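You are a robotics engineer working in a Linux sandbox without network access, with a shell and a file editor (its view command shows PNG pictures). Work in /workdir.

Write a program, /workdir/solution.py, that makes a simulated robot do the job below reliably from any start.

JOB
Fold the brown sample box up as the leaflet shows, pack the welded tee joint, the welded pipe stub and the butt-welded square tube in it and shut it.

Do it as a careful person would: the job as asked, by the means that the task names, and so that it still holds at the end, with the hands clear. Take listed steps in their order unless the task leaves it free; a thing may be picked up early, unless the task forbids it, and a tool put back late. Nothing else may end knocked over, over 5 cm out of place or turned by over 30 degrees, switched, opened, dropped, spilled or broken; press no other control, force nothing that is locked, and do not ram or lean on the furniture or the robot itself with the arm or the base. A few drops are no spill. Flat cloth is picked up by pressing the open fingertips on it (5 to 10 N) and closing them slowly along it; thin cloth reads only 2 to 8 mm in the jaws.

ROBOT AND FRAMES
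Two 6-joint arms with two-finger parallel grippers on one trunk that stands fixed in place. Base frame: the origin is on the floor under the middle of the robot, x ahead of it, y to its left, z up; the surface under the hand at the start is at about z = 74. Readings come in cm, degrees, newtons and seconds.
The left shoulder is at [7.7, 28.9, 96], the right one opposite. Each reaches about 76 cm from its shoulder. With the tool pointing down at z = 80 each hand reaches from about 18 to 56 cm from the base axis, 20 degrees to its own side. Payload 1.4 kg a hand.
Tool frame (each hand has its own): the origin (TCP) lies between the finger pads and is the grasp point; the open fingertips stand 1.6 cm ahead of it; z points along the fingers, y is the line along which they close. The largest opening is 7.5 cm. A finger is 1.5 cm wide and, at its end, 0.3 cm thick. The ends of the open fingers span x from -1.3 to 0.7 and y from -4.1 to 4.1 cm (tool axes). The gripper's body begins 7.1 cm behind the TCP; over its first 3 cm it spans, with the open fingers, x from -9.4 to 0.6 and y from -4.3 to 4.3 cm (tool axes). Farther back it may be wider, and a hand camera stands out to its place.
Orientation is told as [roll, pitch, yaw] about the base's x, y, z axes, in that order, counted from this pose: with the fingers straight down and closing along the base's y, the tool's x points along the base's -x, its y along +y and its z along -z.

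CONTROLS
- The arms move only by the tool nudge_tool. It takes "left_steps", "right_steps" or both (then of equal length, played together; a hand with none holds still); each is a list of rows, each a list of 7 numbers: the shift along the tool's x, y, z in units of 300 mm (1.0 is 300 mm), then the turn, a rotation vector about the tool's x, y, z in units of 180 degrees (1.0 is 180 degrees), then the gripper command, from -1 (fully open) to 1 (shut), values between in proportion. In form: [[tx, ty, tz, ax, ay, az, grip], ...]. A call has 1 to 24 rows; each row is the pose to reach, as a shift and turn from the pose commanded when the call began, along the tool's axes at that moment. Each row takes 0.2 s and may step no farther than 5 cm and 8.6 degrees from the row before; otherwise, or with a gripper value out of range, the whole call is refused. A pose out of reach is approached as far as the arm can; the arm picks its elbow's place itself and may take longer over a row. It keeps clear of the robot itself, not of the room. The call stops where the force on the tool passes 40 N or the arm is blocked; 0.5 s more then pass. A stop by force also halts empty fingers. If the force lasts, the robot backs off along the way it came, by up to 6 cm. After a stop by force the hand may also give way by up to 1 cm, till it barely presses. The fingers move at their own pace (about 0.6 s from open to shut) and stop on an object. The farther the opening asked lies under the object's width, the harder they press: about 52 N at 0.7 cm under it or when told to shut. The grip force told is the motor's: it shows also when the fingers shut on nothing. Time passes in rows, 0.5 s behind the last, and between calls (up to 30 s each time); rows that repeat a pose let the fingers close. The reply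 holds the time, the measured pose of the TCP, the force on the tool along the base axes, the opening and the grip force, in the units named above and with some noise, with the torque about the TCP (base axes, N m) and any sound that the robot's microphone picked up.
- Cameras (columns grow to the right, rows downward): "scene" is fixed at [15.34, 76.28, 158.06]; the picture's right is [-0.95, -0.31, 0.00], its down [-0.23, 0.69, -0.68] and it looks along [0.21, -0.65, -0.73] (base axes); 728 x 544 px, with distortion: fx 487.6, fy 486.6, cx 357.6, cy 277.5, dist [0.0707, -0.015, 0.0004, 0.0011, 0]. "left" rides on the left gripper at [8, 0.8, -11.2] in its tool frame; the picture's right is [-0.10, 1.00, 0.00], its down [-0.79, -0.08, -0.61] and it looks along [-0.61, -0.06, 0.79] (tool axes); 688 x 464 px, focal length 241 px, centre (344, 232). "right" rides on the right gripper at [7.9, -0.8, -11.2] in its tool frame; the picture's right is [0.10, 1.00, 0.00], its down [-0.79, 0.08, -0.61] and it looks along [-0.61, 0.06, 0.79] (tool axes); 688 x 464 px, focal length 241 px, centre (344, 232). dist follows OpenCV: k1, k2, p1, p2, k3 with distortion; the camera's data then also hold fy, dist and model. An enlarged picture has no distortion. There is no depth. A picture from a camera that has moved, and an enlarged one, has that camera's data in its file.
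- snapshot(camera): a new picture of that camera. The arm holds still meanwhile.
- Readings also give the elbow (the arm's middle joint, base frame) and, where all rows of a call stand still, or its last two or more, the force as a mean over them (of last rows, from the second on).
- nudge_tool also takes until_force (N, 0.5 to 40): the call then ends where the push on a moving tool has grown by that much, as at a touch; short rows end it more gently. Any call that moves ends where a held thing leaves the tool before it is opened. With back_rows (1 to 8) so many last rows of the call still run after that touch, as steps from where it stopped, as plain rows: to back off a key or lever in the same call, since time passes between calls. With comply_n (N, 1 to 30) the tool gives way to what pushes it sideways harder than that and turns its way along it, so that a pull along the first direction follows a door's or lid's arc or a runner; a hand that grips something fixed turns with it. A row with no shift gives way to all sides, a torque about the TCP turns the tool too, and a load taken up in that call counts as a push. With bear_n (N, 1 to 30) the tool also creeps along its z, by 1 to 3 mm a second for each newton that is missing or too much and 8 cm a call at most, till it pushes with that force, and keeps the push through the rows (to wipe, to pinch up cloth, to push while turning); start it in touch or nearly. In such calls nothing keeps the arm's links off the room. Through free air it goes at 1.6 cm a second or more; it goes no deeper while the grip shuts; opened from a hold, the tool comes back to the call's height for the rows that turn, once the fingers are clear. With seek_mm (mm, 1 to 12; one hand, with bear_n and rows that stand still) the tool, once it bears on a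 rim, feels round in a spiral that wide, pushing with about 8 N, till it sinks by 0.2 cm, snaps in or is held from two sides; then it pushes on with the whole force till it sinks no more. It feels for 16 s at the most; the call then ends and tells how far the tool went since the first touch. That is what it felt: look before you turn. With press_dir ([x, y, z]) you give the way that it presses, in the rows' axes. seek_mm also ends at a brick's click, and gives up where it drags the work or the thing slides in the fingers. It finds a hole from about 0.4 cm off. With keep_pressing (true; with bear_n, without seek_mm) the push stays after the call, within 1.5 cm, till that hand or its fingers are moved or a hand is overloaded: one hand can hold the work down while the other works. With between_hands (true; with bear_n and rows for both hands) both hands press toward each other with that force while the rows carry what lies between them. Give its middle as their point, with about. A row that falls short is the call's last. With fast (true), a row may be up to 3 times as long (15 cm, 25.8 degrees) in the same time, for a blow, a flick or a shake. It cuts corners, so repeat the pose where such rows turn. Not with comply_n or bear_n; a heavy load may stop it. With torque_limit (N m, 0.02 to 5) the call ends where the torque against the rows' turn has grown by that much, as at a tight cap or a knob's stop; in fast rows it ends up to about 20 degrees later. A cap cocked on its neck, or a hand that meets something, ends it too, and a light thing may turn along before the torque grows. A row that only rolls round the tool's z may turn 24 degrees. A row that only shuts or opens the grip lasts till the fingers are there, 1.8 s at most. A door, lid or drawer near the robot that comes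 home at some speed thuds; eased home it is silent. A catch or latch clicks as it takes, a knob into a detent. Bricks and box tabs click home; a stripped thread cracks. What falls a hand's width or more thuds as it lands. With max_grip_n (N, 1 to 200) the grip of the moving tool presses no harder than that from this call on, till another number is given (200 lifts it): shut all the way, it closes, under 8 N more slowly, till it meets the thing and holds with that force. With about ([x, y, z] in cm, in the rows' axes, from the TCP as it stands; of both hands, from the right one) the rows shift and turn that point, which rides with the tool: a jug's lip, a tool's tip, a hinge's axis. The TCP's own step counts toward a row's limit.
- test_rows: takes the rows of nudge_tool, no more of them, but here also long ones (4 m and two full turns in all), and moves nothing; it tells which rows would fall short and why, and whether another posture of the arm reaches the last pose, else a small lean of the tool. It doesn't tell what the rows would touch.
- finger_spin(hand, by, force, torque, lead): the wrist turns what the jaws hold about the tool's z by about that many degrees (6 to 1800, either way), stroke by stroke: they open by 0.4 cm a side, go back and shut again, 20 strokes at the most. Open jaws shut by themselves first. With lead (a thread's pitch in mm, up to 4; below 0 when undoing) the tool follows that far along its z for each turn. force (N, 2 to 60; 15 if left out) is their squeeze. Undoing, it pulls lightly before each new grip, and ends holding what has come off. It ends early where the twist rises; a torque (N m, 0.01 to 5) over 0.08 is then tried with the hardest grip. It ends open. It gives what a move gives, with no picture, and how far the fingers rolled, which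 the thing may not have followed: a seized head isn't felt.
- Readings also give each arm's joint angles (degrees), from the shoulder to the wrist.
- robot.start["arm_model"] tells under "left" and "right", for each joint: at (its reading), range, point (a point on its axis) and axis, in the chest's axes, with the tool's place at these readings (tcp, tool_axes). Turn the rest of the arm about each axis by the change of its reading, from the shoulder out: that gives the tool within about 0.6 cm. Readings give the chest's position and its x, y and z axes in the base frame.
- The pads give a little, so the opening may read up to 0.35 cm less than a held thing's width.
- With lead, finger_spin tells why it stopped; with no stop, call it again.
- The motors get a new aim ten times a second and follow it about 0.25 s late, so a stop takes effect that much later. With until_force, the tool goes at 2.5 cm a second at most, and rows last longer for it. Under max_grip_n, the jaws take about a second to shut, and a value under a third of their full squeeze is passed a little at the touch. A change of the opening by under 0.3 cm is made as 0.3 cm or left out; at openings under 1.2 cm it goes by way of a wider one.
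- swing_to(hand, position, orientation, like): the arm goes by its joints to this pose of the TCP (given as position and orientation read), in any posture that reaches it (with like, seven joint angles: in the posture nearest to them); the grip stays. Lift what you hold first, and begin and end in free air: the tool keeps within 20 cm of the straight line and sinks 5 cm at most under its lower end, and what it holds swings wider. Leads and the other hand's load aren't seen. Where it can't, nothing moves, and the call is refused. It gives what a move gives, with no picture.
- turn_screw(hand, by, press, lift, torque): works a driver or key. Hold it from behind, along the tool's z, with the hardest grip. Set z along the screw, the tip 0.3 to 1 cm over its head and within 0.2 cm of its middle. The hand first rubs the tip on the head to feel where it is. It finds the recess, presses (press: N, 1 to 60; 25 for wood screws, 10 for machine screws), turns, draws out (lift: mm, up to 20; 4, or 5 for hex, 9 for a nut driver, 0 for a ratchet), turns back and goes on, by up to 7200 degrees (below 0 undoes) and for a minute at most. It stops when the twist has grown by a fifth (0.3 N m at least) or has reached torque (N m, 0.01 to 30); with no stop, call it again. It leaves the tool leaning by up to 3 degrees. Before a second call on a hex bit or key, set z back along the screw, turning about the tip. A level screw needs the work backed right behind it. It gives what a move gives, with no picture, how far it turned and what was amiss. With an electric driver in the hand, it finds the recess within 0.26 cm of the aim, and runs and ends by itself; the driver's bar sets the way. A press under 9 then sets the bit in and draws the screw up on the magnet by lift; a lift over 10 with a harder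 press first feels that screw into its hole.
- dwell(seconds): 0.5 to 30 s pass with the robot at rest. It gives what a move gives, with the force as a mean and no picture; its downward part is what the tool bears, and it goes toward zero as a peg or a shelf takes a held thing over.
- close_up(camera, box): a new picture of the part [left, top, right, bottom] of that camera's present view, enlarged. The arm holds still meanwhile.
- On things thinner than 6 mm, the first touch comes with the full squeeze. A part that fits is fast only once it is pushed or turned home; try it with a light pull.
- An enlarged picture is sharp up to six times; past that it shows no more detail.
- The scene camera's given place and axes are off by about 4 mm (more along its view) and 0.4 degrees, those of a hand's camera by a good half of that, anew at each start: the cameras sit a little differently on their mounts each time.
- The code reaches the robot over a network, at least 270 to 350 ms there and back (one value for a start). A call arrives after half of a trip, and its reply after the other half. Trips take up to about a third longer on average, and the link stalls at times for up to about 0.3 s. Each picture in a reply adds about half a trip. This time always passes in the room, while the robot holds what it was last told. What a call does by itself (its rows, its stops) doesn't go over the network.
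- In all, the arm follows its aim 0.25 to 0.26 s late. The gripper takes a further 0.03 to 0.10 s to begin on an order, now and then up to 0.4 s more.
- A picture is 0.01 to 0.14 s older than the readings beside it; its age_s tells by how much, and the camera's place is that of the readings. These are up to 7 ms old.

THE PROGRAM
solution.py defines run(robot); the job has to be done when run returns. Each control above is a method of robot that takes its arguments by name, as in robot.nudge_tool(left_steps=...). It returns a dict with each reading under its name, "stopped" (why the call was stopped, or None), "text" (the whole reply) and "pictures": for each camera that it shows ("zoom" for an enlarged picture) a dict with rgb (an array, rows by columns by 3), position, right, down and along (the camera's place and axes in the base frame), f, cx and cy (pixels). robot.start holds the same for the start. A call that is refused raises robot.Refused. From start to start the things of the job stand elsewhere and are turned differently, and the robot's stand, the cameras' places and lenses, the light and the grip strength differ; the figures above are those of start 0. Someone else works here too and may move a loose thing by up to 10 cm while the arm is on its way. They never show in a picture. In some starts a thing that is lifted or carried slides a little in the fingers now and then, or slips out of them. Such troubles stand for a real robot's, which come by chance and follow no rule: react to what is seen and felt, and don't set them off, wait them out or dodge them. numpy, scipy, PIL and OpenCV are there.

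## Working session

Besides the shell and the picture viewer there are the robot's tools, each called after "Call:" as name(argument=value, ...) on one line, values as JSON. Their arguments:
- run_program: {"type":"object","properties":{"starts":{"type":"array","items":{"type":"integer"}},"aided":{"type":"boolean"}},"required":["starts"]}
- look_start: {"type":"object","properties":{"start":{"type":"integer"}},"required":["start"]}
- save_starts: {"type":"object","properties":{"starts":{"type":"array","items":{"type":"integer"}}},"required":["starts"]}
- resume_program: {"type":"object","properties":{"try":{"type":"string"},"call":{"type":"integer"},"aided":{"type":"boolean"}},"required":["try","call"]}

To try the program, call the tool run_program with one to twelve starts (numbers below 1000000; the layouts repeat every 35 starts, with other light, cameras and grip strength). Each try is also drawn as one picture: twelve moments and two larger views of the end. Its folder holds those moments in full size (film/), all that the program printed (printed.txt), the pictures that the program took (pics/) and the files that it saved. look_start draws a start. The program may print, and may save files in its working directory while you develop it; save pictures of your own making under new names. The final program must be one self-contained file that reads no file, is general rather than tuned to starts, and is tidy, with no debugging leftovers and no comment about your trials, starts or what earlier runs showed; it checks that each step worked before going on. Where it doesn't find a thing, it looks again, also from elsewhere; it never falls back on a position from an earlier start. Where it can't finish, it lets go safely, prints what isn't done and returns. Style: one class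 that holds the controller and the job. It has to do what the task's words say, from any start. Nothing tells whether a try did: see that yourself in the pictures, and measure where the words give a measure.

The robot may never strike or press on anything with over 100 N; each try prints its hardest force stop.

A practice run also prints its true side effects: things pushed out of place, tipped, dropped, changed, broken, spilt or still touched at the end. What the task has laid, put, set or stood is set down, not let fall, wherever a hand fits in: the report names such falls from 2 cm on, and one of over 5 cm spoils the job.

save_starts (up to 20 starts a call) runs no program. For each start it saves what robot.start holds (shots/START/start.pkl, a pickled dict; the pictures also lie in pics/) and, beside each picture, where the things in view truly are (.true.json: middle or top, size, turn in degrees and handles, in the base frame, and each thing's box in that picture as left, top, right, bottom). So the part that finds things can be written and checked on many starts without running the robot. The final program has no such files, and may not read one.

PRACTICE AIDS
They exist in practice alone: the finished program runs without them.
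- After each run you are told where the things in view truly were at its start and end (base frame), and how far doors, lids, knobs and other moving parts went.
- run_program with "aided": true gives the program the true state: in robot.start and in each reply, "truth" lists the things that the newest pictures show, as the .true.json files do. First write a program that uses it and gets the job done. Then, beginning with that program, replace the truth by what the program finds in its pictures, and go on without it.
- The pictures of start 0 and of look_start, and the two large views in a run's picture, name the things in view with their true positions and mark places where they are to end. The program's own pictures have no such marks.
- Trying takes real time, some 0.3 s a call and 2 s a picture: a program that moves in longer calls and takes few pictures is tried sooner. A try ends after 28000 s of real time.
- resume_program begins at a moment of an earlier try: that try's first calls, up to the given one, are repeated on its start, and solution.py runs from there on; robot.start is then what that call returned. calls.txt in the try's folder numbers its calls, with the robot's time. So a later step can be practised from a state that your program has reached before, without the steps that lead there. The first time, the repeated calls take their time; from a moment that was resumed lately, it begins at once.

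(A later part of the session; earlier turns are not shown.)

```bash
cd /workdir; cat src/d_room.py src/e_fold.py src/j_job.py
```

```text
    # ------------------------------------------------------------------ the bench and the samples

    def sample_mask(self, cam, kind, pose, window):
        """How surely each pixel of a window shows steel, with a sample at (x, y, yaw).

        Upright faces mirror the bench, so that only the upward ones can be counted on."""
        rows, columns = window
        mask = np.zeros((rows.stop - rows.start, columns.stop - columns.start), np.float32)
        for corners, weight in ((slice(None), .25), (slice(1, None, 2), 1)):
            for piece in SAMPLES[kind]:
                pixels = self.project(cam, piece[corners] @ rot(Z, pose[2]).T + vec(*pose[:2], TABLE))
                hull = cv2.convexHull(np.int32(16 * (pixels - [columns.start + .5, rows.start + .5])))
                cv2.fillConvexPoly(mask, hull, weight, shift=4)
        return mask

    def fit_sample(self, cam, steel, window, own):
        """For each kind of sample, the place where its outline best covers the steel `own` in a window."""
        bare, steel = cam['clear'][window] * (1 - steel), steel * own
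        middle = np.argwhere(own).mean(0)[::-1] + [window[1].start, window[0].start]
        centre = self.ground(cam, middle + .5, TABLE + 1.1)[:2]

        def overlap(kind, pose):
            mask = self.sample_mask(cam, kind, pose, window)
            return steel[mask > 0].sum() / (steel.sum() + (mask * bare).sum())

        found = {}
        for kind in SAMPLES:
            pose = max((vec(*centre, yaw) for yaw in range(0, 180, 15)), key=lambda pose: overlap(kind, pose))
            for size in (.8, .8, .4, .4, .4, .2, .2, .1):
                for step in np.diag([size, size, 12 * size]):
                    pose = max((pose, pose - step, pose + step), key=lambda pose: overlap(kind, pose))
            found[kind] = SimpleNamespace(kind=kind, centre=pose[:2], yaw=pose[2], match=overlap(kind, pose))
        return found

    def fit_pair(self, cam, steel, window, patch):
        """Fits for a patch that is two samples side by side: each takes what the other leaves over."""
        def best(fits):
            return max(fits.values(), key=lambda part: part.match)

        def leftover(part):
            covered = self.sample_mask(cam, part.kind, (*part.centre, part.yaw), window) > 0
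            rest = cv2.morphologyEx(np.uint8(patch & ~covered), cv2.MORPH_OPEN, np.ones((7, 7))) > 0
            return self.fit_sample(cam, steel, window, rest if rest.any() else patch)

        offsets = np.moveaxis(np.indices(patch.shape), 0, -1) - np.argwhere(patch).mean(0)
        pairs = []
        for angle in range(0, 360, 60):
            first = self.fit_sample(cam, steel, window, patch & (offsets @ vec(cos(angle), sin(angle)) > 0))
            second = leftover(best(first))
            pairs.append([leftover(best(second)), second])
        return max(pairs, key=lambda pair: min(best(fits).match for fits in pair))

    def find_samples(self, view):
        """The grey patches on the blue bench or on card, each with its fits as a sample."""
        cam = self.camera(view)
        tone, light = cam['tone'], cam['light']
        bench = np.float32(tone < -.85)
        level = gaussian_filter(light * bench, 25) / (gaussian_filter(bench, 25) + 1e-6)
        on_card = self.outline(cam, self.frames()) > 0
        steel = np.where(on_card, -tone / .4, (tone + .9 + .45 * np.clip(light - level, -.7, .3)) / .35)
        steel = np.clip(steel, 0, 1) * (tone < -.15) * cam['clear']
        patches = cv2.morphologyEx(np.uint8(steel > .55), cv2.MORPH_OPEN, np.ones((4, 4)))
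        _, labels, boxes, middles = cv2.connectedComponentsWithStats(
            cv2.morphologyEx(patches, cv2.MORPH_CLOSE, np.ones((3, 3))))
        parts = []
        for label, ((left, top, width, height, area), middle) in enumerate(zip(boxes, middles)):
            x, y, _ = centre = self.ground(cam, middle + .5, TABLE + 1.1)
            scale = cam['f'] / ((centre - cam['eye']) @ cam['axes'][:, 2])
            whole = min(left, top, labels.shape[1] - left - width, len(labels) - top - height) > 1
            on_bench = self.bench_edge < x < 78 and self.bench_end < y < 55
            if not (whole and on_bench and scale > 4.5 and 6 < area / scale ** 2 < 100):
                continue
            pad = int(1.5 * scale)
            window = (slice(max(top - pad, 0), min(top + height + pad, len(labels))),
                      slice(max(left - pad, 0), min(left + width + pad, labels.shape[1])))
            near = cv2.dilate(np.uint8(labels[window] == label), np.ones((5, 5))) > 0
            around = (bench[window] > 0) | (steel[window] < .3) & (on_card[window] | (tone[window] < -.5))
            if around[~near].mean() > .5 and cam['clear'][window][near].mean() > .92:
                fits = self.fit_sample(cam, steel[window] * near, window, near)
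                merged = area / scale ** 2 > 32 and max(part.match for part in fits.values()) < .7
                parts += self.fit_pair(cam, steel[window] * near, window, near) if merged else [fits]
        return parts

    def map_bench(self, views):
        """Find the bench's near edge and right end, and how far each spot is from what stands on it."""
        bare, free, seen = np.zeros((3, *PLAN_SIZE), bool)
        for cam in map(self.camera, views):
            blue = (cam['tone'] < -.72) & (cam['light'] < np.median(cam['light'][cam['tone'] < -.85]) + .7)
            card = cv2.dilate(self.outline(cam, self.frames()), np.ones((9, 9))) > 0
            bare |= self.top_view(cam, np.float32(blue & (cam['clear'] > 0))) > .5
            free |= self.top_view(cam, np.float32(blue & (cam['clear'] > 0) | card)) > .5
            seen |= self.top_view(cam, np.float32(cam['clear'])) > .5
        x, y = np.meshgrid(*(corner + np.arange(size) for corner, size in zip(PLAN_CORNER, PLAN_SIZE)), indexing='ij')
        _, labels, boxes, _ = cv2.connectedComponentsWithStats(
            cv2.morphologyEx(np.uint8(free), cv2.MORPH_OPEN, np.ones((3, 3))))
        bench = labels == 1 + boxes[1:, 4].argmax()
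        widening = np.convolve((bench & bare).sum(1)[:42], [1, 2, -2, -1], 'valid')
        self.bench_edge = x[widening.argmax() + 2, 0]
        self.bench_end = np.percentile([y[i, bench[i]].min() for i in np.flatnonzero(bench.sum(1) > 8)], 20)
        taken = seen & ~free & (x > self.bench_edge + 25) & (y > self.bench_end + 5)
        taken = cv2.morphologyEx(np.uint8(taken), cv2.MORPH_OPEN, np.ones((3, 3)))
        _, labels, boxes, _ = cv2.connectedComponentsWithStats(taken)
        taken = (taken > 0) & (boxes[labels, 4] > 60) | (x == x.max())
        self.room = distance_transform_edt(~taken) - distance_transform_edt(taken)

    # ------------------------------------------------------------------ folding one flap

    def flap(self, name, offset, camera):
        """A flap seen from a place along its crease; the hand's camera is on side `camera`."""
        parent, (u, v), (du, dv), _ = PANELS[name]
        turns, shifts = self.frames()
        R, t = turns[NAMES.index(parent)], shifts[NAMES.index(parent)]
        out, up = R @ vec(du, dv, 0), R[:, 2]
        back = camera * np.cross(out, up)

        def way(angle):
            return out * cos(angle) + up * sin(angle)

        def axes(angle, lean=0):
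            return tool_axes(-way(angle) * cos(lean) - back * sin(lean), back)

        def pad(width):
            """End of the outer pad (width > 0) or the inner one (width < 0)."""
            return TIP + Y * np.sign(axes(90)[:, 1] @ out) * width / 2 - .3 * X

        return SimpleNamespace(name=name, hinge=R @ vec(u, v, 0) + t + offset * back, out=out, up=up,
                               length=FLAPS.get(name, [0])[0], back=back, way=way, axes=axes, pad=pad)

    def touch_down(self, hand, point, R, at, push, load_at=None):
        """Come down gently on a surface and bear on it."""
        self.move({hand: [self.aim(hand, point - .4 * Z, R, at)]}, step=.5, hold=1)
        load_at = at if load_at is None else load_at
        landed = self.point(hand, load_at)
        self.move({hand: [self.aim(hand, landed, R, load_at, -push * Z)]}, step=1, hold=1)

    def straddle(self, hand, flap, angle, inset, push):
        """Bear on the card `inset` behind a crease, with the other finger beyond the flap's edge."""
        outside = flap.length * cos(angle) + .65
        width, R = min(OPEN, outside + inset), flap.axes(86)
        start = flap.hinge + outside * flap.out - CARD / 2 * Z
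        above = self.aim(hand, start + (1.5 + flap.length * sin(angle)) * Z, R, flap.pad(width))
        near = self.aim(hand, start + 1.3 * Z, R, flap.pad(width))
        self.move({hand: [(*above, width), above, near]}, step=1.5, hold=1)
        self.settle(hand, near)
        self.touch_down(hand, start, R, flap.pad(width), push, flap.pad(-width * .6))
        return width, self.point(hand, flap.pad(-width))

    def break_crease(self, hand, flap, angle, inset, roll, grip, push=22):
        """Bend a low flap up: one finger bears down behind the crease, the other lifts the edge."""
        width, pivot = self.straddle(hand, flap, angle, inset, push)
        reach, force = flap.length * cos(angle), -Z * push - 5 * flap.out
        self.move({hand: [(*self.aim(hand, pivot + .2 * w * flap.out, flap.axes(86), flap.pad(-.6 * w), force), w)
                          for w in (width, reach - .1)]}, hold=5, max_grip_n=grip)
        width = self.width(hand)
        self.note('closed', hand)
        pivot = self.point(hand, flap.pad(-width))
        way = [(*self.aim(hand, pivot, flap.axes(90 + a), flap.pad(-width + a / 130),
                          force * np.interp(a, [14, 40], [1, .7])), reach - .5)
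               for a in np.linspace(-4, roll, 8)]
        way.append(self.aim(hand, pivot, flap.axes(90 + roll), flap.pad(-width), force / 2))
        self.move({hand: way}, turn=8)
        self.note('rolled', hand)
        pivot, width = self.point(hand, flap.pad(-self.width(hand))), min(OPEN, width + 1)
        self.move({hand: [(*self.aim(hand, pivot, flap.axes(90 + roll / 2), flap.pad(-width), -2 * Z), width),
                          self.aim(hand, pivot + 6 * Z, flap.axes(90), flap.pad(-width))]}, max_grip_n=200)

    def grab(self, hand, flap, angle, push=18):
        """Shut the jaws on a half-raised flap, which stands it up. Returns how deep it is held."""
        width, pivot = self.straddle(hand, flap, angle, .6, push)
        R, along, across = flap.axes(87), flap.way(87), flap.way(-3)

        def edge(a):
            return flap.hinge + flap.length * flap.way(a) + CARD / 2 * flap.way(a - 90)

        lap = edge(angle)[2] - TABLE
        contact = min(CARD + lap * np.tan(np.radians(87 - angle)), flap.length)
        flex = pivot - (edge(angle) - lap * along + across * (.65 - width))
        way = [(*self.command[hand], width)]
        for w in np.r_[steps(width - .65, contact, .4), steps(contact, .6, .3), 0]:
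            a = max(angle, 87 - atan2(max(w - CARD, 0), lap))
            share = np.interp(a, [30, 65], [1, .3])
            pad = edge(a) - lap * along - across * w + share * flex
            way.append((*self.aim(hand, pad, R, flap.pad(-w), -Z * push * share), w))
        self.move({hand: way}, hold=3, max_grip_n=200)
        self.note('grabbed', hand, lap)
        return lap

    def swing(self, hand, flap, lap, angles):
        """Turn a flap that is held `lap` deep about its crease."""
        self.move({hand: [self.aim(hand, flap.hinge + (flap.length - lap) * flap.way(a),
                                   flap.axes(a), flap.pad(0), -3 * Z) for a in angles]}, turn=5, hold=1)

    def press_over(self, hand, flap, angle, wait, roll=30, push=20):
        """Over-fold a raised flap: one finger holds the card down, the other closes over the flap.

        A side must not go as far as a wing, or its ears would be bent back against the walls."""
        inset, goal = (4.4, 170) if 'side' in flap.name else (flap.length + .4, 161)
        width, pivot = self.straddle(hand, flap, angle, inset, push)
        shut = (width - flap.length * cos(angle) - .65) * sin(goal) / sin(goal - roll) + .1
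        way = [(-3, width)] + [(a, width - a / roll) for a in steps(0, roll, 4)]
        way += [(roll, w) for w in steps(width - 1, shut, .4)] + [(roll, shut)] * 3
        way = [(*self.aim(hand, pivot, flap.axes(90 + a), flap.pad(-w + a / 130),
                          -push * Z - flap.out * np.interp(w, [shut, 3, 5], [2, 4, 1])), w) for a, w in way]
        self.move({hand: way}, turn=4, max_grip_n=25)
        self.call('dwell', seconds=wait)
        self.note('over', hand)
        self.move({hand: [(*self.aim(hand, pivot + rise * Z, flap.axes(90 + a), flap.pad(-w), -force * Z), w)
                          for a, w, rise, force in ((roll, width - 1.5, 0, push * .6), (0, width - 1, 0, 2),
                                                    (0, width - 1, flap.length + 2, 0))]},
                  step=1.5, max_grip_n=200)

    def let_go(self, hand, width=3., back=5.):
        self.set_jaws(hand, width, hold=2)
        self.move({hand: [self.shifted(hand, -back * self.tool(hand)[1][:, 2])]})

    # ------------------------------------------------------------------ holding the work down

    def hold_down(self, hand, spot, R, push, width=0):
        """Bear down with the fingertips at `spot` (u, v, height over the base), and stay there."""
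        at = TIP + X * (.3 if R[2, 0] < 0 else -.9)
        self.approach(hand, self.aim(hand, self.on('base', *spot[:2], max(7, spot[2] + 2.5)), R, at), width)
        point = self.on('base', *spot)
        self.move({hand: [self.aim(hand, point + 1.5 * Z, R, at)]}, step=1.5, hold=1)
        self.touch_down(hand, point, R, at, push)

    def lift_off(self, hand, up=6):
        self.move({hand: [self.shifted(hand, rise * Z) for rise in (0, up)]}, step=2)

    # ------------------------------------------------------------------ pinching and turning

    def bent(self, angles):
        """The state with some creases at other angles."""
        state = self.state.copy()
        state[[CREASE[name] for name in angles]] = list(angles.values())
        return state

    @staticmethod
    def grip(name, uv, out, camera, lean=0):
        """A pinch on a panel at uv, from direction `out`, given in the blank's own axes."""
        out = vec(*out, 0)
        back = camera * np.cross(out, Z)
        return NAMES.index(name), vec(*uv, 0), tool_axes(-out * cos(lean) - back * sin(lean), back)

    def edge_grip(self, place, lap, lean=0):
        """The pinch on a flap's edge, `lap` deep."""
        name, offset, camera = place
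        _, crease, out, _ = PANELS[name]
        spot = vec(*crease) + (FLAPS[name][0] - lap) * vec(*out) + offset * camera * vec(out[1], -out[0])
        return self.grip(name, spot, out, camera, lean)

    def slope(self, place):
        """How steeply a flap's edge stands over its crease."""
        flap = self.flap(*place)
        rise = self.gripped(self.edge_grip(place, 0))[0] - flap.hinge
        return atan2(rise[2], np.sign(rise @ flap.out) * np.linalg.norm(rise[:2]))

    def holds_card(self, hand):
        return .12 < self.width(hand) < .9

    def gripped(self, grip, state=None):
        """Place of the fingertips and tool axes for a pinch."""
        panel, spot, axes = grip
        turns, shifts = self.frames(state)
        return turns[panel] @ spot + shifts[panel], turns[panel] @ axes

    def pinch(self, hand, grip, angles, width=4.):
        """Come down over a standing panel and shut the fingers, bringing creases to `angles`."""
        def ends():
            return self.gripped(grip)[0], *self.gripped(grip, self.bent(angles))

        here, there, R = ends()
        self.approach(hand, self.aim(hand, here - 5.5 * R[:, 2], R, PAD), width)
        here, there, R = ends()
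        self.move({hand: [self.aim(hand, here - back * R[:, 2], R, PAD) for back in (3.5, 0)]}, step=1.5, hold=1)
        self.move({hand: [(*self.aim(hand, here + (there - here) * t, R, PAD), width * (1 - t))
                          for t in steps(0, 1, .2)]}, hold=3)
        self.note('pinched', hand)
        if not self.holds_card(hand):
            raise Trouble(f'the {NAMES[grip[0]]} was missed')

    def carry(self, hand, grip, states, push=1.5):
        """Take the box through these states by a pinched panel, bearing down on the bench."""
        self.move({hand: [self.aim(hand, *self.gripped(grip, state), PAD, -push * Z)
                          for state in states]}, turn=6, hold=1)


    # ------------------------------------------------------------------ the job

    def get_bearings(self):
        """Find the flat box, the bench and what stands on it."""
        views = [self.view(name, self.robot.start['pictures'][name]) for name in ('scene', *HANDS)]
        for view in views[1:]:
            self.find_fingertips(view)
        found = self.find_blank(views)
        for hand in HANDS:
            self.park(hand)
        views = [self.snapshot(name) for name in ('scene', *HANDS)]
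        if not (found or self.find_blank(views)):
            raise Trouble('the flat box is not seen')
        self.map_bench(views)

    def withdraw(self):
        """Set down what is carried, open both hands and take them clear."""
        (carrier, kind), self.load = self.load or (None, None), None
        if carrier and self.width(carrier) > .2:
            p, R = self.tool(carrier)
            self.move({carrier: [self.aim(carrier, vec(*p[:2], TABLE + .5), R, PAD)]}, step=.7, until_force=15)
        for hand in HANDS:
            if self.point(hand)[2] < TABLE + 24 and not self.parked(hand):
                self.set_jaws(hand, min(OPEN, self.width(hand) + 2), max_grip_n=200)
                self.lift_off(hand, max(3, TABLE + 8 - self.point(hand)[2]))
        if carrier:
            self.set_jaws(carrier, OPEN)
            self.see_samples(self.snapshot(carrier), kind)
        for hand in HANDS * 2:
            try:
                self.park(hand)
            except Trouble:
                self.move({hand: [(self.command[hand][0] + vec(0, 5 * SIGN[hand], 3), self.command[hand][1])]})

    def achieve(self, task, left_to_do, action, creases=(), needed=True):
        """Work at a task until nothing of it is left; after a mishap, withdraw and look afresh.

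        `left_to_do` is told how many degrees short a fold may be: that grows with the attempts.
        """
        self.task, fewest, vain = task, np.inf, 0
        while vain < (ATTEMPTS if needed else 4):
            vain += 1
            try:
                if self.confused:
                    self.withdraw()
                    self.moved(2)
                    self.look(self.front_hand())
                    self.confused = False
                names = left_to_do(3 * max(0, vain - 2))
                if not names:
                    self.mark(task)
                    return
                if len(names) < fewest:
                    fewest, vain = len(names), 1
                action(names)
            except (Trouble, self.robot.Refused) as trouble:
                print(f'{task}: {trouble}')
                self.moved(0, {name: (self.angle(name), 30) for name in creases})
                self.confused = True
        if needed:
            raise Trouble('no attempt worked')

    def short_of(self, least):
        """The test for creases that have to stand at these angles at least."""
        return lambda slack: [name for name, angle in least.items() if self.angle(name) < angle - slack]

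    def fold(self, task, least, action, needed=True):
        self.achieve(task, self.short_of(least), action, least, needed)

    @staticmethod
    def pair(name, value):
        return {f'{side} {name}': value for side in HANDS}

    def steps_of_job(self):
        yield lambda: self.achieve('move the samples aside', lambda _: self.samples_in_the_way(),
                                   self.move_aside, needed=False)
        yield lambda: self.fold('fold the sides up', self.pair('side', 77),
                                lambda names: self.fold_flap(names, 82, (120, 143, 147), 30))
        yield lambda: self.fold('fold in the front ears', self.pair('front ear', 79),
                                lambda names: self.fold_ear(names, 152, 12))
        yield lambda: self.fold('fold in the back ears', self.pair('back ear', 83),
                                lambda names: self.fold_ear(names, 157, 25))
        yield lambda: self.fold('roll the front wall', {'front wall': 86, 'wall top': 80, 'inner wall': 80},
                                lambda _: self.fold_front())
        yield lambda: self.fold('fold up the lid wings', self.pair('lid wing', 87),
                                lambda names: self.fold_flap(names, 90, (120,), 20))
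        yield lambda: self.fold('fold up the lid flap', {'lid flap': 60},
                                lambda names: self.fold_flap(names, 0, (122, 130), 10))
        yield lambda: self.fold('raise the back wall', {'back wall': 33, 'lid': -20},
                                lambda _: self.raise_back(), needed=False)
        yield lambda: self.achieve('pack the samples', lambda _: self.loose_samples(), self.pack)
        yield lambda: self.achieve('shut the lid', lambda slack: ['lid'] * bool(self.lid_opening() > 7 + slack / 3),
                                   lambda _: self.shut_lid(), ('back wall', 'lid'))

    def run(self):
        try:
            self.get_bearings()
            for step in self.steps_of_job():
                step()
        except (Trouble, self.robot.Refused) as trouble:
            print(f'Not done, from this step on: {self.task} ({trouble})')
        try:
            self.withdraw()
        except (Trouble, self.robot.Refused) as trouble:
            print(f'The hands could not be parked: {trouble}')
```

```bash
cd /workdir; cat src/g_steps.py | sed -n 1,80p; cat src/h_lid.py; ls runs | tail -12
```

```text
    # ------------------------------------------------------------------ sides, ears, wings and flap

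    def ways_to_lift(self, name, tops):
        """Hands and places for lifting a flap by its edge and turning it to one of `tops`."""
        for hand, offset, camera, top in product(HANDS, FLAPS[name][1], (-1, 1), tops):
            flap = self.flap(name, offset, camera)
            poses = [(flap.hinge + out * flap.out + up * Z, flap.axes(angle)) for out, up, angle in
                     ((2.5, 0, 86), (2.5, 8, 90), (2, 2, 124), (-2, 0, 86), (-2, 8, 90))]
            poses.append((flap.hinge + (flap.length - 1.5) * flap.way(top), flap.axes(top)))
            yield SimpleNamespace(hand=hand, name=name, place=(name, offset, camera), top=top, poses=poses,
                                  cost=abs(offset) / 10 + (max(tops) - top) / 12, tag=(name, offset, camera, top),
                                  key=(hand, name, offset, camera))

    def loosen(self, hand, place, slope, inset, roll):
        """Work at a crease until its flap's edge stands at `slope`."""
        name, flap = place[0], self.flap(*place)
        self.approach(hand, self.aim(hand, flap.hinge + 2 * flap.out + 7 * Z, flap.axes(90)), OPEN)
        for grip in (12.5, 12.5, 14.5, 16.5):
            if self.slope(place) >= slope:
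                return
            self.break_crease(hand, self.flap(*place), self.slope(place), inset, roll, grip)
            self.moved(.6, {name: (self.angle(name) + slope, 2 + slope / 2)})
            self.look(hand)
            self.note('broken')
        if self.slope(place) < .7 * slope:
            raise Trouble(f'the {name} does not lift')

    def fold_flap(self, names, upright, tops, wait):
        """Fold the handiest of these flaps so far over, and for so long, that it springs back to upright."""
        way = self.choose(lambda: (way for name in names for way in self.ways_to_lift(name, tops)))
        hand, name, place, lap = way.hand, way.name, way.place, 1.7
        if self.angle(name) > 48:
            self.pinch(hand, self.edge_grip(place, lap), {name: 87})
        else:
            self.loosen(hand, place, 11.5, 1.2, 34)
            lap = self.grab(hand, self.flap(*place), self.slope(place))
            if not self.holds_card(hand):
                raise Trouble(f'the {name} was missed')
        top = way.top if lap < 3 else min(way.top, 125)
        self.swing(hand, self.flap(*place), lap, steps(87, top, 8))
        self.call('dwell', seconds=wait if top > 130 or name == 'lid flap' else .5); self.note('top', hand)
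        self.swing(hand, self.flap(*place), lap, steps(top, 85, 8))
        self.let_go(hand, 6, 5)
        self.moved(1, {name: (.6 * top - 5, 25)})
        self.look(hand); self.note('swung')
        for _ in range(2 if top < 130 else 0):
            if 48 < self.angle(name) < upright:
                self.press_over(hand, self.flap(*place), self.angle(name), wait)
                self.moved(.7, {name: (upright, 15)})
                self.look(hand); self.note('pressed')

    def fold_ear(self, names, top, wait):
        """Pinch the handiest of these ears from above, and twist it in."""
        def ways():
            for name, hand, camera, stand in product(names, HANDS, (-1, 1), (80, 87)):
                side, crease, _, _ = PANELS[name]
                su, sv = np.sign(crease)
                grip = self.grip(name, (su * 13.6, sv * 12.3), (su, 0), camera)
                poses = [self.gripped(grip, self.bent({side: stand, name: a}))
                         for a in (self.angle(name), 80, 120, top)]
                yield SimpleNamespace(hand=hand, name=name, grip=grip, angles={side: stand}, cost=(87 - stand) / 10,
                                      poses=poses + [(p + 6 * Z, R) for p, R in poses[:3:2]], tag=(name, camera, stand))

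        def twist(start, end, push):
            self.carry(hand, way.grip, [self.bent({**way.angles, name: a}) for a in steps(start, end, 10)], push)

        way = self.choose(ways)
        hand, name = way.hand, way.name
        self.pinch(hand, way.grip, way.angles)
        twist(self.angle(name), top, 5)
        self.call('dwell', seconds=wait); self.note('top', hand)
        twist(top, 95, 3)
        self.let_go(hand, 2.5, 4)
        self.moved(.6, {name: (85, 25), PANELS[name][0]: (self.angle(PANELS[name][0]), 3)})
        self.look(hand); self.note('ear')

    # ------------------------------------------------------------------ the rolled front

    def front_hand(self):
        return 'right' if cos(self.state[BOX[2]]) > 0 else 'left'

    # ------------------------------------------------------------------ the back wall and the lid

    def lid_opening(self):
        return 180 - self.angle('back wall') - self.angle('lid')

    def lift_lid(self):
        """Break the back wall's crease: lift the lid by a wing, while the other hand holds the base."""
        def states(wing, walls):
            return [self.bent({'back wall': wall, 'lid': 0, wing: 94}) for wall in walls]

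        def ways():
            for (wing, su), (camera, lean), top in product((('left lid wing', -1), ('right lid wing', 1)),
                                                           ((1, 20), (1, 38), (-1, -20)), (66, 55)):
                grip = self.grip(wing, (su * 12.3, 21), (su, 0), -su * camera, lean)
                poses = [self.gripped(grip, state) for state in states(wing, (0, top / 2, top))]
                poses += [(p - 6 * R[:, 2], R) for p, R in poses[:2]]
                yield SimpleNamespace(hand=OTHER[self.front_hand()], wing=wing, grip=grip, top=top, poses=poses,
                                      stages=[poses], cost=(66 - top) / 10, tag=(wing, camera, lean, top))

        way, aid = self.choose(ways, lambda: self.ways_to_hold(self.front_hand(), 3, (15, 28)))
        hand = way.hand
        self.hold_down(aid.hand, aid.spot, aid.R, 18); self.note('held', aid.hand)
        self.pinch(hand, way.grip, {way.wing: 94})
        self.carry(hand, way.grip, states(way.wing, steps(self.angle('back wall'), way.top, 5)), 0); self.note('up', hand)
        self.call('dwell', seconds=8)
        self.carry(hand, way.grip, states(way.wing, steps(way.top, 24, 5)), 0)
        self.let_go(hand, 5, 6)
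        self.lift_off(aid.hand, 7)
        self.moved(.5, {'back wall': (20, 10), 'lid': (0, 6), way.wing: (93, 6)})
        self.look(hand); self.note('lifted')

    def raise_back(self):
        """Push the lid upright from behind, while the other hand holds the base."""
        wall, lid = self.angle('back wall'), self.angle('lid')
        if wall < 10:
            return self.lift_lid()
        back = [(89, lid, 3, 0, 90, OPEN, 0, 0), (55, lid, 3, .5, 90, OPEN, 0, 0),
                (42, lid, -1, 1.5, 88, OPEN, 0, 0), (42, lid, -6.5, 1.5, 84, OPEN, 0, 0)]
        way, aid = self.choose(lambda: self.ways_astride_lid(self.push_corners(), back),
                               lambda: self.ways_to_hold(self.front_hand(), 1, (15, 28)))
        self.hold_down(aid.hand, aid.spot, aid.R, 16); self.note('held', aid.hand)
        self.push_lid(way.hand, way.place)
        self.call('dwell', seconds=8); self.note('upright', way.hand)
        self.follow_lid(way.hand, way.place, back)
        self.lift_off(aid.hand, 7)
        self.moved(.5, {'back wall': (44, 12), 'lid': (lid, 8)})
        self.look(way.hand); self.note('raised')

    def ways_astride_lid(self, helped, alone):
        """Places for the hand on the lid's end; the other hand helps on the first part of its way."""
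        for place in product((-3, 0, 3), (-1, 1), (0, 22)):
            helped_poses, lone_poses = (self.poses(self.lid_path(place, leg)) for leg in (helped, alone))
            yield SimpleNamespace(hand=OTHER[self.front_hand()], place=place, cost=abs(place[0]) / 6 + place[2] / 20,
                                  poses=helped_poses + lone_poses, stages=[helped_poses[::-3]], width=OPEN, tag=place)

    def lid_path(self, place, corners):
        """Rows (place, tool axes, point of the tool, opening, push) for a hand astride the lid's end.

        A corner of the way holds the angles of wall and lid, the outer fingertip's distance from the lid's
        end and from its face, the tool's angle, the opening, and the push on the lid and towards its hinge.
        """
        crease, path = self.flap('back wall', *place[:2]), []
        for wall, lid, below, away, tool, width, push, draw in through(*corners, size=5):
            end = crease.hinge + 5.31 * crease.way(wall) + 16.32 * crease.way(wall + lid)
            down, normal = (crease.way(max(wall + lid, tool) + turn) for turn in (180, -90))
            path.append((end + below * down + (CARD / 2 + away) * normal, crease.axes(tool, place[2]),
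                         crease.pad(width), width, draw * down - push * normal))
        return path

    def push_corners(self):
        """The way that gets a finger behind the lid's end and stands the lid up."""
        wall, lid = self.angle('back wall'), self.angle('lid')
        tool, push = np.interp(wall + lid, [15, 40], [72, 90]), np.interp(wall + lid, [20, 45], [3.5, 0])
        away = np.interp(wall + lid, [100, 140], [1.5, 6])
        return [(wall, lid, away / .6 - 6.5, away, tool, OPEN, 0, 0), (wall, lid, 2.5, 1.5, tool, OPEN, 0, 0),
                (wall, lid, 2.5, 0, tool, OPEN, push, 0),
                (np.clip(110 - lid, min(wall, 89), 89), max(lid, 0), 2.7, 0, 90, OPEN, 1.5, 0)]

    def pinch_corners(self):
        """The way that pinches the flap; a lid that has been bent before does not need its wall upright."""
        bent = np.clip(self.angle('lid') - PINCH[0][1], 0, 30)
        return [(wall - bent, lid + bent, *rest) for wall, lid, *rest in PINCH]

    def follow_lid(self, hand, place, corners):
        for a, b in zip(corners, corners[1:]):
            self.move({hand: self.commands(hand, self.lid_path(place, [a, b]))}, step=1.5, max_grip_n=12); self.note('lid', hand)

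    def push_lid(self, hand, place):
        """Look from above the lid's end, and push the lid upright. Returns the last corner of that way."""
        self.approach(hand, self.commands(hand, self.lid_path(place, self.push_corners()))[0][:2], OPEN)
        corners = self.push_corners()
        self.follow_lid(hand, place, corners)
        return corners[-1]

    def ways_to_block(self):
        """Open fingers that stand on the bench before the box, so that it cannot slide."""
        base = self.frames()[0][0]
        R = tool_axes(base @ vec(0, tan(33), -1), -base @ Y)
        for u in (-2, 0, 2):
            poses = [(self.on('base', u, v, height), R) for v, height in ((-10.7, 0), (-10.7, 8), (-20, 4))]
            yield SimpleNamespace(hand=self.front_hand(), spot=(u, -10.7, -CARD / 2), R=R, poses=poses,
                                  stages=[poses[:1]], cost=abs(u) / 4, width=OPEN, tag=u)

    def tuck_flap(self):
        """Pinch the flap towards the lid and lower both, so that it enters the box. Returns hand and place."""
        def ways():
            return self.ways_astride_lid(self.push_corners() + self.pinch_corners()[:2], LOWER + PRESS)

        way, aid = self.choose(ways, self.ways_to_block) if self.lid_opening() > 60 else (self.choose(ways), None)
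        hand, place = way.hand, way.place
        if aid:
            self.hold_down(aid.hand, aid.spot, aid.R, 10, OPEN); self.note('held', aid.hand)
        self.tips = True
        corner = self.push_lid(hand, place)
        pinch = self.pinch_corners()
        self.follow_lid(hand, place, [corner, pinch[0]])
        self.moved(.7, {'back wall': (pinch[0][0], 6), 'lid': (pinch[0][1], 8), **self.pair('back ear', (91, 2))})
        self.look(hand); self.note('looked'); self.mark('over')
        self.follow_lid(hand, place, pinch)
        if aid:
            self.move({aid.hand: [self.shifted(aid.hand, .5 * Z), self.aim(aid.hand, *aid.poses[2], PAD)]}, step=2)
            self.park(aid.hand)
        self.follow_lid(hand, place, [pinch[-1], *LOWER])
        tip = self.point(hand, self.flap('back wall', *place[:2]).pad(-self.width(hand)))
        if self.in_box_axes(tip[:2])[1] < -7.9 or tip[2] > TABLE + 7.3:
            self.moved(1, {'back wall': (60, 15), 'lid': (45, 15), 'lid flap': (70, 15)})
            raise Trouble('the flap does not go in')
        self.follow_lid(hand, place, [LOWER[-1], PRESS[0]])
        return hand, place

    def shut_lid(self):
        """Swing the lid over, tuck its flap in, and hold it down until its creases have set."""
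        if self.lid_opening() > 15:
            hand, place = self.tuck_flap()
        else:
            way = self.choose(lambda: self.ways_astride_lid(self.push_corners(), PRESS))
            hand, place = way.hand, way.place
            self.follow_lid(hand, place, [self.push_lid(hand, place), PRESS[0]])
        self.follow_lid(hand, place, PRESS)
        self.call('dwell', seconds=25)
        self.lift_off(hand, 8)
        self.call('dwell', seconds=10)
        self.moved(1, {'back wall': (88, 15), 'lid': (90, 20), 'lid flap': (88, 1), **self.pair('lid wing', (92, 2))})
        self.look(hand); self.note('end')
102_start47
103_start47
104_start47
105_start47
106_start107
106_start113
106_start121
106_start126
107_start108
107_start115
107_start129
107_start134
```

```bash
cd /workdir; grep -n -B6 -A3 "not where it was" runs/107_start134/printed.txt | cut -c1-220 | head -90; ls runs/107_start134 | head -30; ls runs/107_start134/pics | head -80 | tr '\n' ' '
```

```text
159-[437] lid w7.50 g0 F[-6  0  0] T: 
160-[438] lid w7.50 g0 F[-1 -1  0] T: 
161-[441] raised  T: ~FW=89 WT=89 IW=91 BW=38 L=-3 LF=74 LS=88 LFE=90 LBE=94 LLW=97 RS=89 RFE=90 RBE=89 RLW=90 |37.5,7.1,-21.1
162-MARK raise the back wall call 441 t 1209.7
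163-[441] choose  6.98 [ 37.53   7.12 -21.07]
164-[441] chose  right (-1, 12) None 6.98
165:pack the samples: the square tube is not where it was
166-[452] stock  T: ~FW=89 WT=89 IW=91 BW=38 L=-2 LF=74 LS=88 LFE=90 LBE=94 LLW=97 RS=89 RFE=90 RBE=89 RLW=90 |37.6,7.2,-21.0
167-[452] choose  7.08 [ 37.56   7.16 -21.01]
168-[452] chose  right (-1, 12) None 7.08
169:pack the samples: the square tube is not where it was
170-[462] stock  T: ~FW=89 WT=89 IW=91 BW=37 L=-2 LF=74 LS=88 LFE=90 LBE=94 LLW=97 RS=89 RFE=90 RBE=89 RLW=90 |37.6,7.2,-21.0
171-[462] choose  7.13 [ 37.55   7.18 -21.01]
172-[462] chose  right (-1, 12) None 7.13
173:pack the samples: the square tube is not where it was
174-[472] stock  T: ~FW=89 WT=89 IW=91 BW=37 L=-2 LF=74 LS=88 LFE=90 LBE=94 LLW=97 RS=89 RFE=90 RBE=89 RLW=90 |37.5,7.2,-21.0
175-[472] choose  7.16 [ 37.55   7.19 -21.01]
176-[472] chose  right (-1, 12) None 7.16
177:pack the samples: the square tube is not where it was
178-[482] stock  T: ~FW=89 WT=89 IW=91 BW=37 L=-2 LF=74 LS=88 LFE=90 LBE=94 LLW=97 RS=89 RFE=90 RBE=89 RLW=90 |37.6,7.2,-21.0
179-[482] choose  7.2 [ 37.55   7.2  -21.  ]
180-[482] chose  right (-1, 12) None 7.2
calls.txt
film
film.png
mark_129.pkl
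mark_157.pkl
mark_178.pkl
mark_191.pkl
mark_204.pkl
mark_222.pkl
mark_361.pkl
mark_385.pkl
mark_441.pkl
mark_532.pkl
mark_549.pkl
mark_568.pkl
mark_7.pkl
mark_86.pkl
ov_011.png
ov_020.png
ov_032.png
ov_035.png
ov_043.png
ov_046.png
ov_055.png
ov_064.png
ov_076.png
ov_086.png
ov_091.png
ov_101.png
ov_106.png
000_left.json 000_left.png 000_right.json 000_right.png 000_scene.json 000_scene.png 006_scene.json 006_scene.png 007_left.json 007_left.png 008_right.json 008_right.png 009_zoom.json 009_zoom.png 013_zoom.json 013_zoom.png 014_left.json 014_left.png 025_zoom.json 025_zoom.png 026_left.json 026_left.png 042_zoom.json 042_zoom.png 043_left.json 043_left.png 046_zoom.json 046_zoom.png 047_left.json 047_left.png 056_zoom.json 056_zoom.png 057_left.json 057_left.png 060_zoom.json 060_zoom.png 061_left.json 061_left.png 071_zoom.json 071_zoom.png 072_left.json 072_left.png 082_zoom.json 082_zoom.png 083_left.json 083_left.png 096_zoom.json 096_zoom.png 097_left.json 097_left.png 109_zoom.json 109_zoom.png 110_left.json 110_left.png 115_zoom.json 115_zoom.png 116_right.json 116_right.png 127_zoom.json 127_zoom.png 128_right.json 128_right.png 133_zoom.json 133_zoom.png 134_left.json 134_left.png 142_zoom.json 142_zoom.png 143_left.json 143_left.png 148_zoom.json 148_zoom.png 149_right.json 149_right.png 159_zoom.json 159_zoom.png 160_right.json 160_right.png 165_zoom.json 165_zoom.png 
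```

```bash
cd /workdir; cat src/c_see.py | sed -n 150,200p; cat src/b_arm.py | sed -n 140,257p
```

```text
        return map_coordinates(image, [pixels[..., 1] - .5, pixels[..., 0] - .5],
                               order=1, mode='nearest')

    def clear_of_arms(self, cam):
        """Mask of the pixels that the robot's arms do not hide."""
        mask = np.ones(cam['rgb'].shape[:2], np.uint8)
        for hand in HANDS:
            balls = self.body(hand, *self.reading(hand), self.width(hand))
            local = (balls[:, :3] - cam['eye']) @ cam['axes']
            ahead = local[:, 2] > np.maximum(2 * balls[:, 3], .5 * np.linalg.norm(local, axis=1))
            radii = cam['f'] * balls[ahead, 3] / local[ahead, 2]
            for pixel, radius in zip(self.project(cam, balls[ahead, :3]), radii):
                cv2.circle(mask, (int(pixel[0]), int(pixel[1])), int(radius), 0, -1)
        if cam['name'] in HANDS:
            (p, R), half = cam['tool'], self.width(cam['name']) / 2
            for piece in (PALM, FINGER + half * Y, (FINGER + half * Y) * [1, -1, 1]):
                cv2.fillConvexPoly(mask, cv2.convexHull(np.int32(self.project(cam, p + piece @ R.T))), 0)
        return mask

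    def view(self, name, picture):
        """A picture with 'light' (log of red) and 'tone' (0 on card, -1 on the blue bench)."""
        view = {**picture, 'name': name, 'position': np.array(picture['position'])}
        view['clear'] = self.clear_of_arms(self.camera(view))
        rgb = cv2.GaussianBlur(picture['rgb'].astype(np.float32), (0, 0), .7) + 4
        warmth = cv2.GaussianBlur(np.log(rgb[..., 0] / rgb[..., 2]), (0, 0), .8)
        pixels = np.stack(np.meshgrid(np.arange(2., rgb.shape[1], 4),
                                      np.arange(2., rgb.shape[0], 4)), -1)
        spots = self.ground(self.camera(view), pixels)
        bench = ((abs(spots[..., 0] - 45) < 30) & (abs(spots[..., 1] - 15) < 55)
                 & (rgb[2::4, 2::4].mean(2) > 55) & (view['clear'][2::4, 2::4] > 0))
        counts = np.histogram(warmth[2::4, 2::4][bench], 200, (-.7, 1.3))[0]
        counts = gaussian_filter(counts.astype(float), 3) + 1
        pairs = counts[94:164] * gaussian_filter(counts, 4)[30:100]
        card = .245 + np.argmax(pairs) / 100
        return {**view, 'light': np.log(rgb[..., 0]), 'tone': (warmth - card) / .64}

    def snapshot(self, name):
        return self.view(name, self.call('snapshot', camera=name)['pictures'][name])

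    def close_up(self, points, margin=15):
        """The scene camera's enlarged picture of what lies round these points."""
        pixels = self.project(self.camera(self.scene), points)
        size = self.scene['rgb'].shape[1::-1]
        box = np.clip([pixels.min(0) - margin, pixels.max(0) + margin], 0, size)
        reply = self.call('close_up', camera='scene', box=box.astype(int).ravel().tolist())
        return self.view('scene', reply['pictures']['zoom'])

    # ------------------------------------------------------------------ fitting the model

    def placed(self, frames, edges, eye):
        """Edge samples as the eye sees them: points, outward and face normals.
    # ------------------------------------------------------------------ motion

    def call(self, name, **arguments):
        reply = getattr(self.robot, name)(**arguments)
        if 'left_position' in reply:
            self.reply = reply
            self.clicks += str(reply.get('heard')).count('click')
        return reply

    def rows(self, hand, way, step, turn):
        """Cut a way of (position, axes[, opening]) commands into short rows."""
        rows = []
        (p0, R0), w0 = self.command[hand], self.jaws[hand]
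        for p, R, *opening in way:
            w = opening[0] if opening else w0
            spin = rotvec(R0.T @ R)
            n = max(1, int(np.ceil(max(np.linalg.norm(p - p0) / step,
                                       np.linalg.norm(spin) / turn) - 1e-6)))
            rows += [(p0 + (p - p0) * t, R0 @ rot(spin, t), w0 + (w - w0) * t)
                     for t in np.arange(1, n + 1) / n]
            p0, R0, w0 = p, R, w
        return rows

    def move(self, ways, step=3., turn=7., hold=0, **options):
        """Play one way for each hand named. Returns why it was stopped, or None."""
        rows = {h: self.rows(h, way, step, turn) for h, way in ways.items()}
        n = max(map(len, rows.values())) + hold
        rows = {h: r + r[-1:] * (n - len(r)) for h, r in rows.items()}
        for first in range(0, n, 24):
            arguments = dict(options)
            for h in rows:
                p0, R0 = self.command[h]
                arguments[f'{h}_steps'] = [
                    [*(R0.T @ (p - p0) / 30).tolist(), *(rotvec(R0.T @ R) / 180).tolist(),
                     float(np.clip(1 - 2 * w / OPEN, -1, 1))]
                    for p, R, w in rows[h][first:first + 24]]
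            reply = self.call('nudge_tool', **arguments)
            for h in rows:
                *self.command[h], self.jaws[h] = rows[h][first:first + 24][-1]
            if self.load and self.width(self.load[0]) < .2:
                raise Trouble(f'the {self.load[1]} slipped from the fingers')
            stopped = reply['stopped'] or ('out of reach' if 'out of reach' in reply['text'] else None)
            if stopped:
                rest = {h: [self.command[h]] for h in HANDS}
                self.command = {h: self.reading(h) for h in HANDS}
                if 'held thing left' not in stopped:
                    return stopped
                row = first + int(stopped.split('row ')[1].split()[0]) - 1
                rest.update({h: r[row:] for h, r in rows.items()})
                return self.move(rest, max(step, 3), max(turn, 7), **options)
        return None

    def set_jaws(self, hand, width, hold=3, **options):
        return self.move({hand: [(*self.command[hand], width)]}, hold=hold, **options)

    def parked(self, hand):
        return np.linalg.norm(self.command[hand][0] - self.pose_for(hand, PARKED[hand])[0]) < 3

    def park(self, hand):
        if not self.parked(hand):
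            self.travel(hand, self.pose_for(hand, PARKED[hand])[:2], OPEN)

    def route(self, hand, goal, detour, floor):
        """Commands that rise, pass over the box and the samples with even joint moves, and come down."""
        tops = [self.rim()] + [SAMPLES['square tube'][0] @ rot(Z, part.yaw).T + vec(*part.centre, TABLE)
                               for part in self.parts.values()]
        tops = np.vstack(tops)

        def rise(pose):
            balls = self.body(hand, *pose, OPEN)[:-6]
            near = np.linalg.norm(balls[:, None, :2] - tops[:, :2], axis=2) < balls[:, 3:] + 5
            below = np.maximum(np.where(near, tops[:, 2], 0).max(1) + 2.8, TABLE + floor)
            return max(0, (below + balls[:, 3] - balls[:, 2]).max() + 2 * bool(self.load))

        def joints(pose, lift):
            q = self.joints_for(hand, pose[0] + lift * Z, pose[1])[0]
            return np.clip(q, JOINT_RANGE[:, 0] + 2, JOINT_RANGE[:, 1] - 2)

        a, b = (joints(pose, rise(pose)) for pose in (self.command[hand], goal))
        span = (abs(b - a) + 3 * np.abs(detour)) * [1.4, 1, 1, 1, 1, 1]
        poses = [self.pose_for(hand, a + (b - a) * t + np.multiply(detour, sin(180 * t)))[:2]
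                 for t in np.linspace(0, 1, 2 + int(span.max() / 7))]
        lifts = maximum_filter([rise(pose) for pose in poses], 3)
        return [self.pose_for(hand, joints(pose, lift))[:2] for pose, lift in zip(poses, lifts)] + [goal]

    def travel(self, hand, goal, width=None, floor=6):
        """Go to the command `goal` by the route that keeps clearest of the other arm and the room."""
        other = self.body(OTHER[hand], *self.reading(OTHER[hand]), self.width(OTHER[hand]))
        routes = []
        for out, back in ((0, 0), (0, 15), (20, 0), (20, 15), (-15, 15), (35, 25)):
            route = self.route(hand, goal, (-out, -back, back, 0, 0, 0), floor)
            bodies = [self.body(hand, *pose, OPEN) for pose in route[1:-2]]
            gaps = [min(self.gap(b, other) - 1, (self.clearance(b[:-4, :3]) - b[:-4, 3]).min()) for b in bodies]
            routes.append((np.square(np.minimum(np.array(gaps) - 1, 0)).sum() + len(routes), route))
            if routes[-1][0] < len(routes) + 1:
                break
        first, *rest = min(routes, key=lambda route: route[0])[1]
        width = self.jaws[hand] if width is None else width
        if self.move({hand: [first] + [(*pose, width) for pose in rest]}, step=4.5, turn=8.4, hold=1):
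            raise Trouble(f'the {hand} arm was stopped on its way')
        if self.astray(hand):
            self.call('dwell', seconds=.5)
        if self.astray(hand):
            self.note('resync', hand)
            self.command[hand] = self.reading(hand)
            self.move({hand: [goal]}, hold=1)

    def astray(self, hand):
        """Whether a free hand is off its command, which a stop leaves only roughly known."""
        (p, R), (meant_p, meant_R) = self.reading(hand), self.command[hand]
        return np.linalg.norm(p - meant_p) > .7 or np.linalg.norm(rotvec(R.T @ meant_R)) > 1.4

    def settle(self, hand, goal):
        """Take out what the soft joints leave between the command and the reading."""
        p, R = self.reading(hand)
        command = self.command[hand]
        self.move({hand: [(command[0] + goal[0] - p, goal[1] @ R.T @ command[1])]}, hold=1)
```

```bash
cd /workdir; ls runs/107_start134/pics/*.png | xargs -n1 basename | tail -40 | tr '\n' ' '; echo; sed -n 180,200p runs/107_start134/printed.txt | cut -c1-200; sed -n 440,500p runs/107_start134/calls.txt | cut -c1-110; cat dev/replay.py | head -60
```

```text
481_left.png 491_zoom.png 492_left.png 496_right.png 501_zoom.png 502_right.png 503_zoom.png 507_right.png 512_zoom.png 513_right.png 514_zoom.png 517_right.png 522_zoom.png 523_right.png 524_zoom.png 527_right.png 532_zoom.png 533_right.png 534_zoom.png 536_right.png 543_zoom.png 544_right.png 551_right.png 554_right.png 561_zoom.png 562_right.png 569_right.png 571_right.png 578_zoom.png 579_right.png 586_right.png 589_zoom.png 590_right.png 596_zoom.png 597_left.png 602_zoom.png 603_left.png 622_zoom.png 623_left.png 628_scene.png 
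[482] chose  right (-1, 12) None 7.2
[484] hover w7.48 g0 F[ 0 -2  0] square tube (0, 12, 0) [-0.25 -0.01] -0.0 0.97 T: 
[488] taken w2.40 g58 F[0 0 1] [-0.09  0.06 -0.02] T: 
[495] put w2.40 g58 F[-8 -6  3] [ 0.02 -0.   -0.16] T: ~FW=89 WT=89 IW=91 BW=37 L=-2 LF=74 LS=88 LFE=90 LBE=94 LLW=97 RS=89 RFE=90 RBE=89 RLW=90 |37.5,7.2,-21.0
[498] placed  square tube seen T: 
[498] choose  7.5 [ 37.55   7.21 -20.98]
[498] chose  right (-1, 12) None 7.5
[501] hover w7.50 g0 F[1 0 0] pipe stub (30, 12, 0) [ 0.21 -0.16] 0.0 0.96 T: 
[505] taken w2.88 g57 F[0 1 1] [0.22 0.09 0.11] T: 
[513] put w2.88 g58 F[0 0 4] [-0.09  0.    0.19] T: ~FW=89 WT=89 IW=91 BW=37 L=-2 LF=74 LS=88 LFE=90 LBE=94 LLW=97 RS=89 RFE=90 RBE=89 RLW=90 |37.6,7.2,-21.0
[516] placed  pipe stub seen T: 
[516] choose  7.5 [ 37.56   7.21 -20.98]
[516] chose  right (-1, 12) None 7.5
[518] hover w7.48 g0 F[ 1  0 -1] tee joint (0, 12, 0) [0.18 0.1 ] -2.4 0.86 T: 
[522] taken w0.42 g58 F[0 0 1] [ 0.22 -0.07  0.07] T: 
[529] put w0.42 g58 F[2 2 4] [ 0.01 -0.09  0.17] T: ~FW=90 WT=89 IW=91 BW=37 L=-2 LF=74 LS=88 LFE=90 LBE=94 LLW=97 RS=89 RFE=90 RBE=89 RLW=90 |37.6,7.2,-21.0
[532] placed  tee joint seen T: 
MARK pack the samples call 532 t 1391.9
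[532] choose  7.9 [ 37.56   7.21 -20.98]
[532] chose  left (0, -1, 22) 0 7.9
[539] held w7.48 g0 F[ 0  0 11] T: ~FW=89 WT=89 IW=91 BW=37 L=-2 LF=74 LS=88 LFE=90 LBE=94 LLW=97 RS=89 RFE=90 RBE=89 RLW=90 |37.6,7.2,-21.0
440 1210.2 s close_up
441 1210.7 s snapshot
442 1218.4 s nudge_tool
443 1219.7 s nudge_tool
444 1225.2 s nudge_tool
445 1225.6 s snapshot
446 1227.7 s nudge_tool
447 1229.2 s nudge_tool
448 1234.9 s nudge_tool
449 1236.0 s nudge_tool
450 1236.3 s close_up
451 1236.8 s snapshot
452 1237.7 s close_up
453 1244.2 s nudge_tool
454 1245.3 s nudge_tool
455 1245.7 s snapshot
456 1247.7 s nudge_tool
457 1249.3 s nudge_tool
458 1255.0 s nudge_tool
459 1256.2 s nudge_tool
460 1256.5 s close_up
461 1257.1 s snapshot
462 1257.8 s close_up
463 1264.3 s nudge_tool
464 1265.4 s nudge_tool
465 1265.7 s snapshot
466 1267.8 s nudge_tool
467 1269.2 s nudge_tool
468 1275.0 s nudge_tool
469 1276.0 s nudge_tool
470 1276.4 s close_up
471 1277.0 s snapshot
472 1277.8 s close_up
473 1284.3 s nudge_tool
474 1285.5 s nudge_tool
475 1286.0 s snapshot
476 1287.9 s nudge_tool
477 1289.5 s nudge_tool
478 1295.3 s nudge_tool
479 1296.4 s nudge_tool
480 1296.8 s close_up
481 1297.4 s snapshot
482 1298.2 s close_up
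483 1303.5 s nudge_tool
484 1303.9 s snapshot
485 1305.9 s nudge_tool
486 1307.2 s nudge_tool
487 1309.0 s nudge_tool
488 1310.9 s nudge_tool
489 1316.4 s nudge_tool
490 1316.8 s close_up
491 1317.5 s snapshot
492 1319.7 s nudge_tool
493 1321.0 s nudge_tool
494 1323.1 s nudge_tool
495 1324.7 s nudge_tool
496 1326.4 s nudge_tool
497 1327.9 s nudge_tool
498 1328.3 s snapshot
499 1334.6 s nudge_tool
500 1337.0 s nudge_tool
"""replay saved looks: python3 dev/replay.py RUN [N...]"""
import sys,glob; sys.path.insert(0,'/workdir/dev')
from harness import *
run=sys.argv[1]; fs=sorted(glob.glob(f'/workdir/runs/{run}*/view_*.pkl'))
if sys.argv[2:]: fs=[f for f in fs if int(f[-7:-4]) in map(int,sys.argv[2:])]
ims=[]
for f in fs:
    V,d=pickle.load(open(f,'rb')); b=Dev.__new__(Dev); b.__dict__.update(d); b.edges=b.edge_samples()
    V=[b.view(v['name'],v) for v in V]; t=time.process_time(); m=BoxPacker.track(b,V); t=time.process_time()-t; e,a=b.errors()
    print(f[-7:-4],list(map(int,m)),f'{t:.1f}s',np.round(e,1),*[f'{SHORT[n]}{x:+.0f}' for n,x in a.items() if abs(x)>2.5])
    ims.append(np.hstack([cv2.resize(i,(i.shape[1]*464//i.shape[0],464)) for i in (b.overlay(v,f[-7:-4]) for v in V)]))
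w=max(x.shape[1] for x in ims[-3:]); cv2.imwrite('/tmp/a.png',np.vstack([np.pad(x,((0,0),(0,w-x.shape[1]),(0,0))) for x in ims[-3:]]))
```

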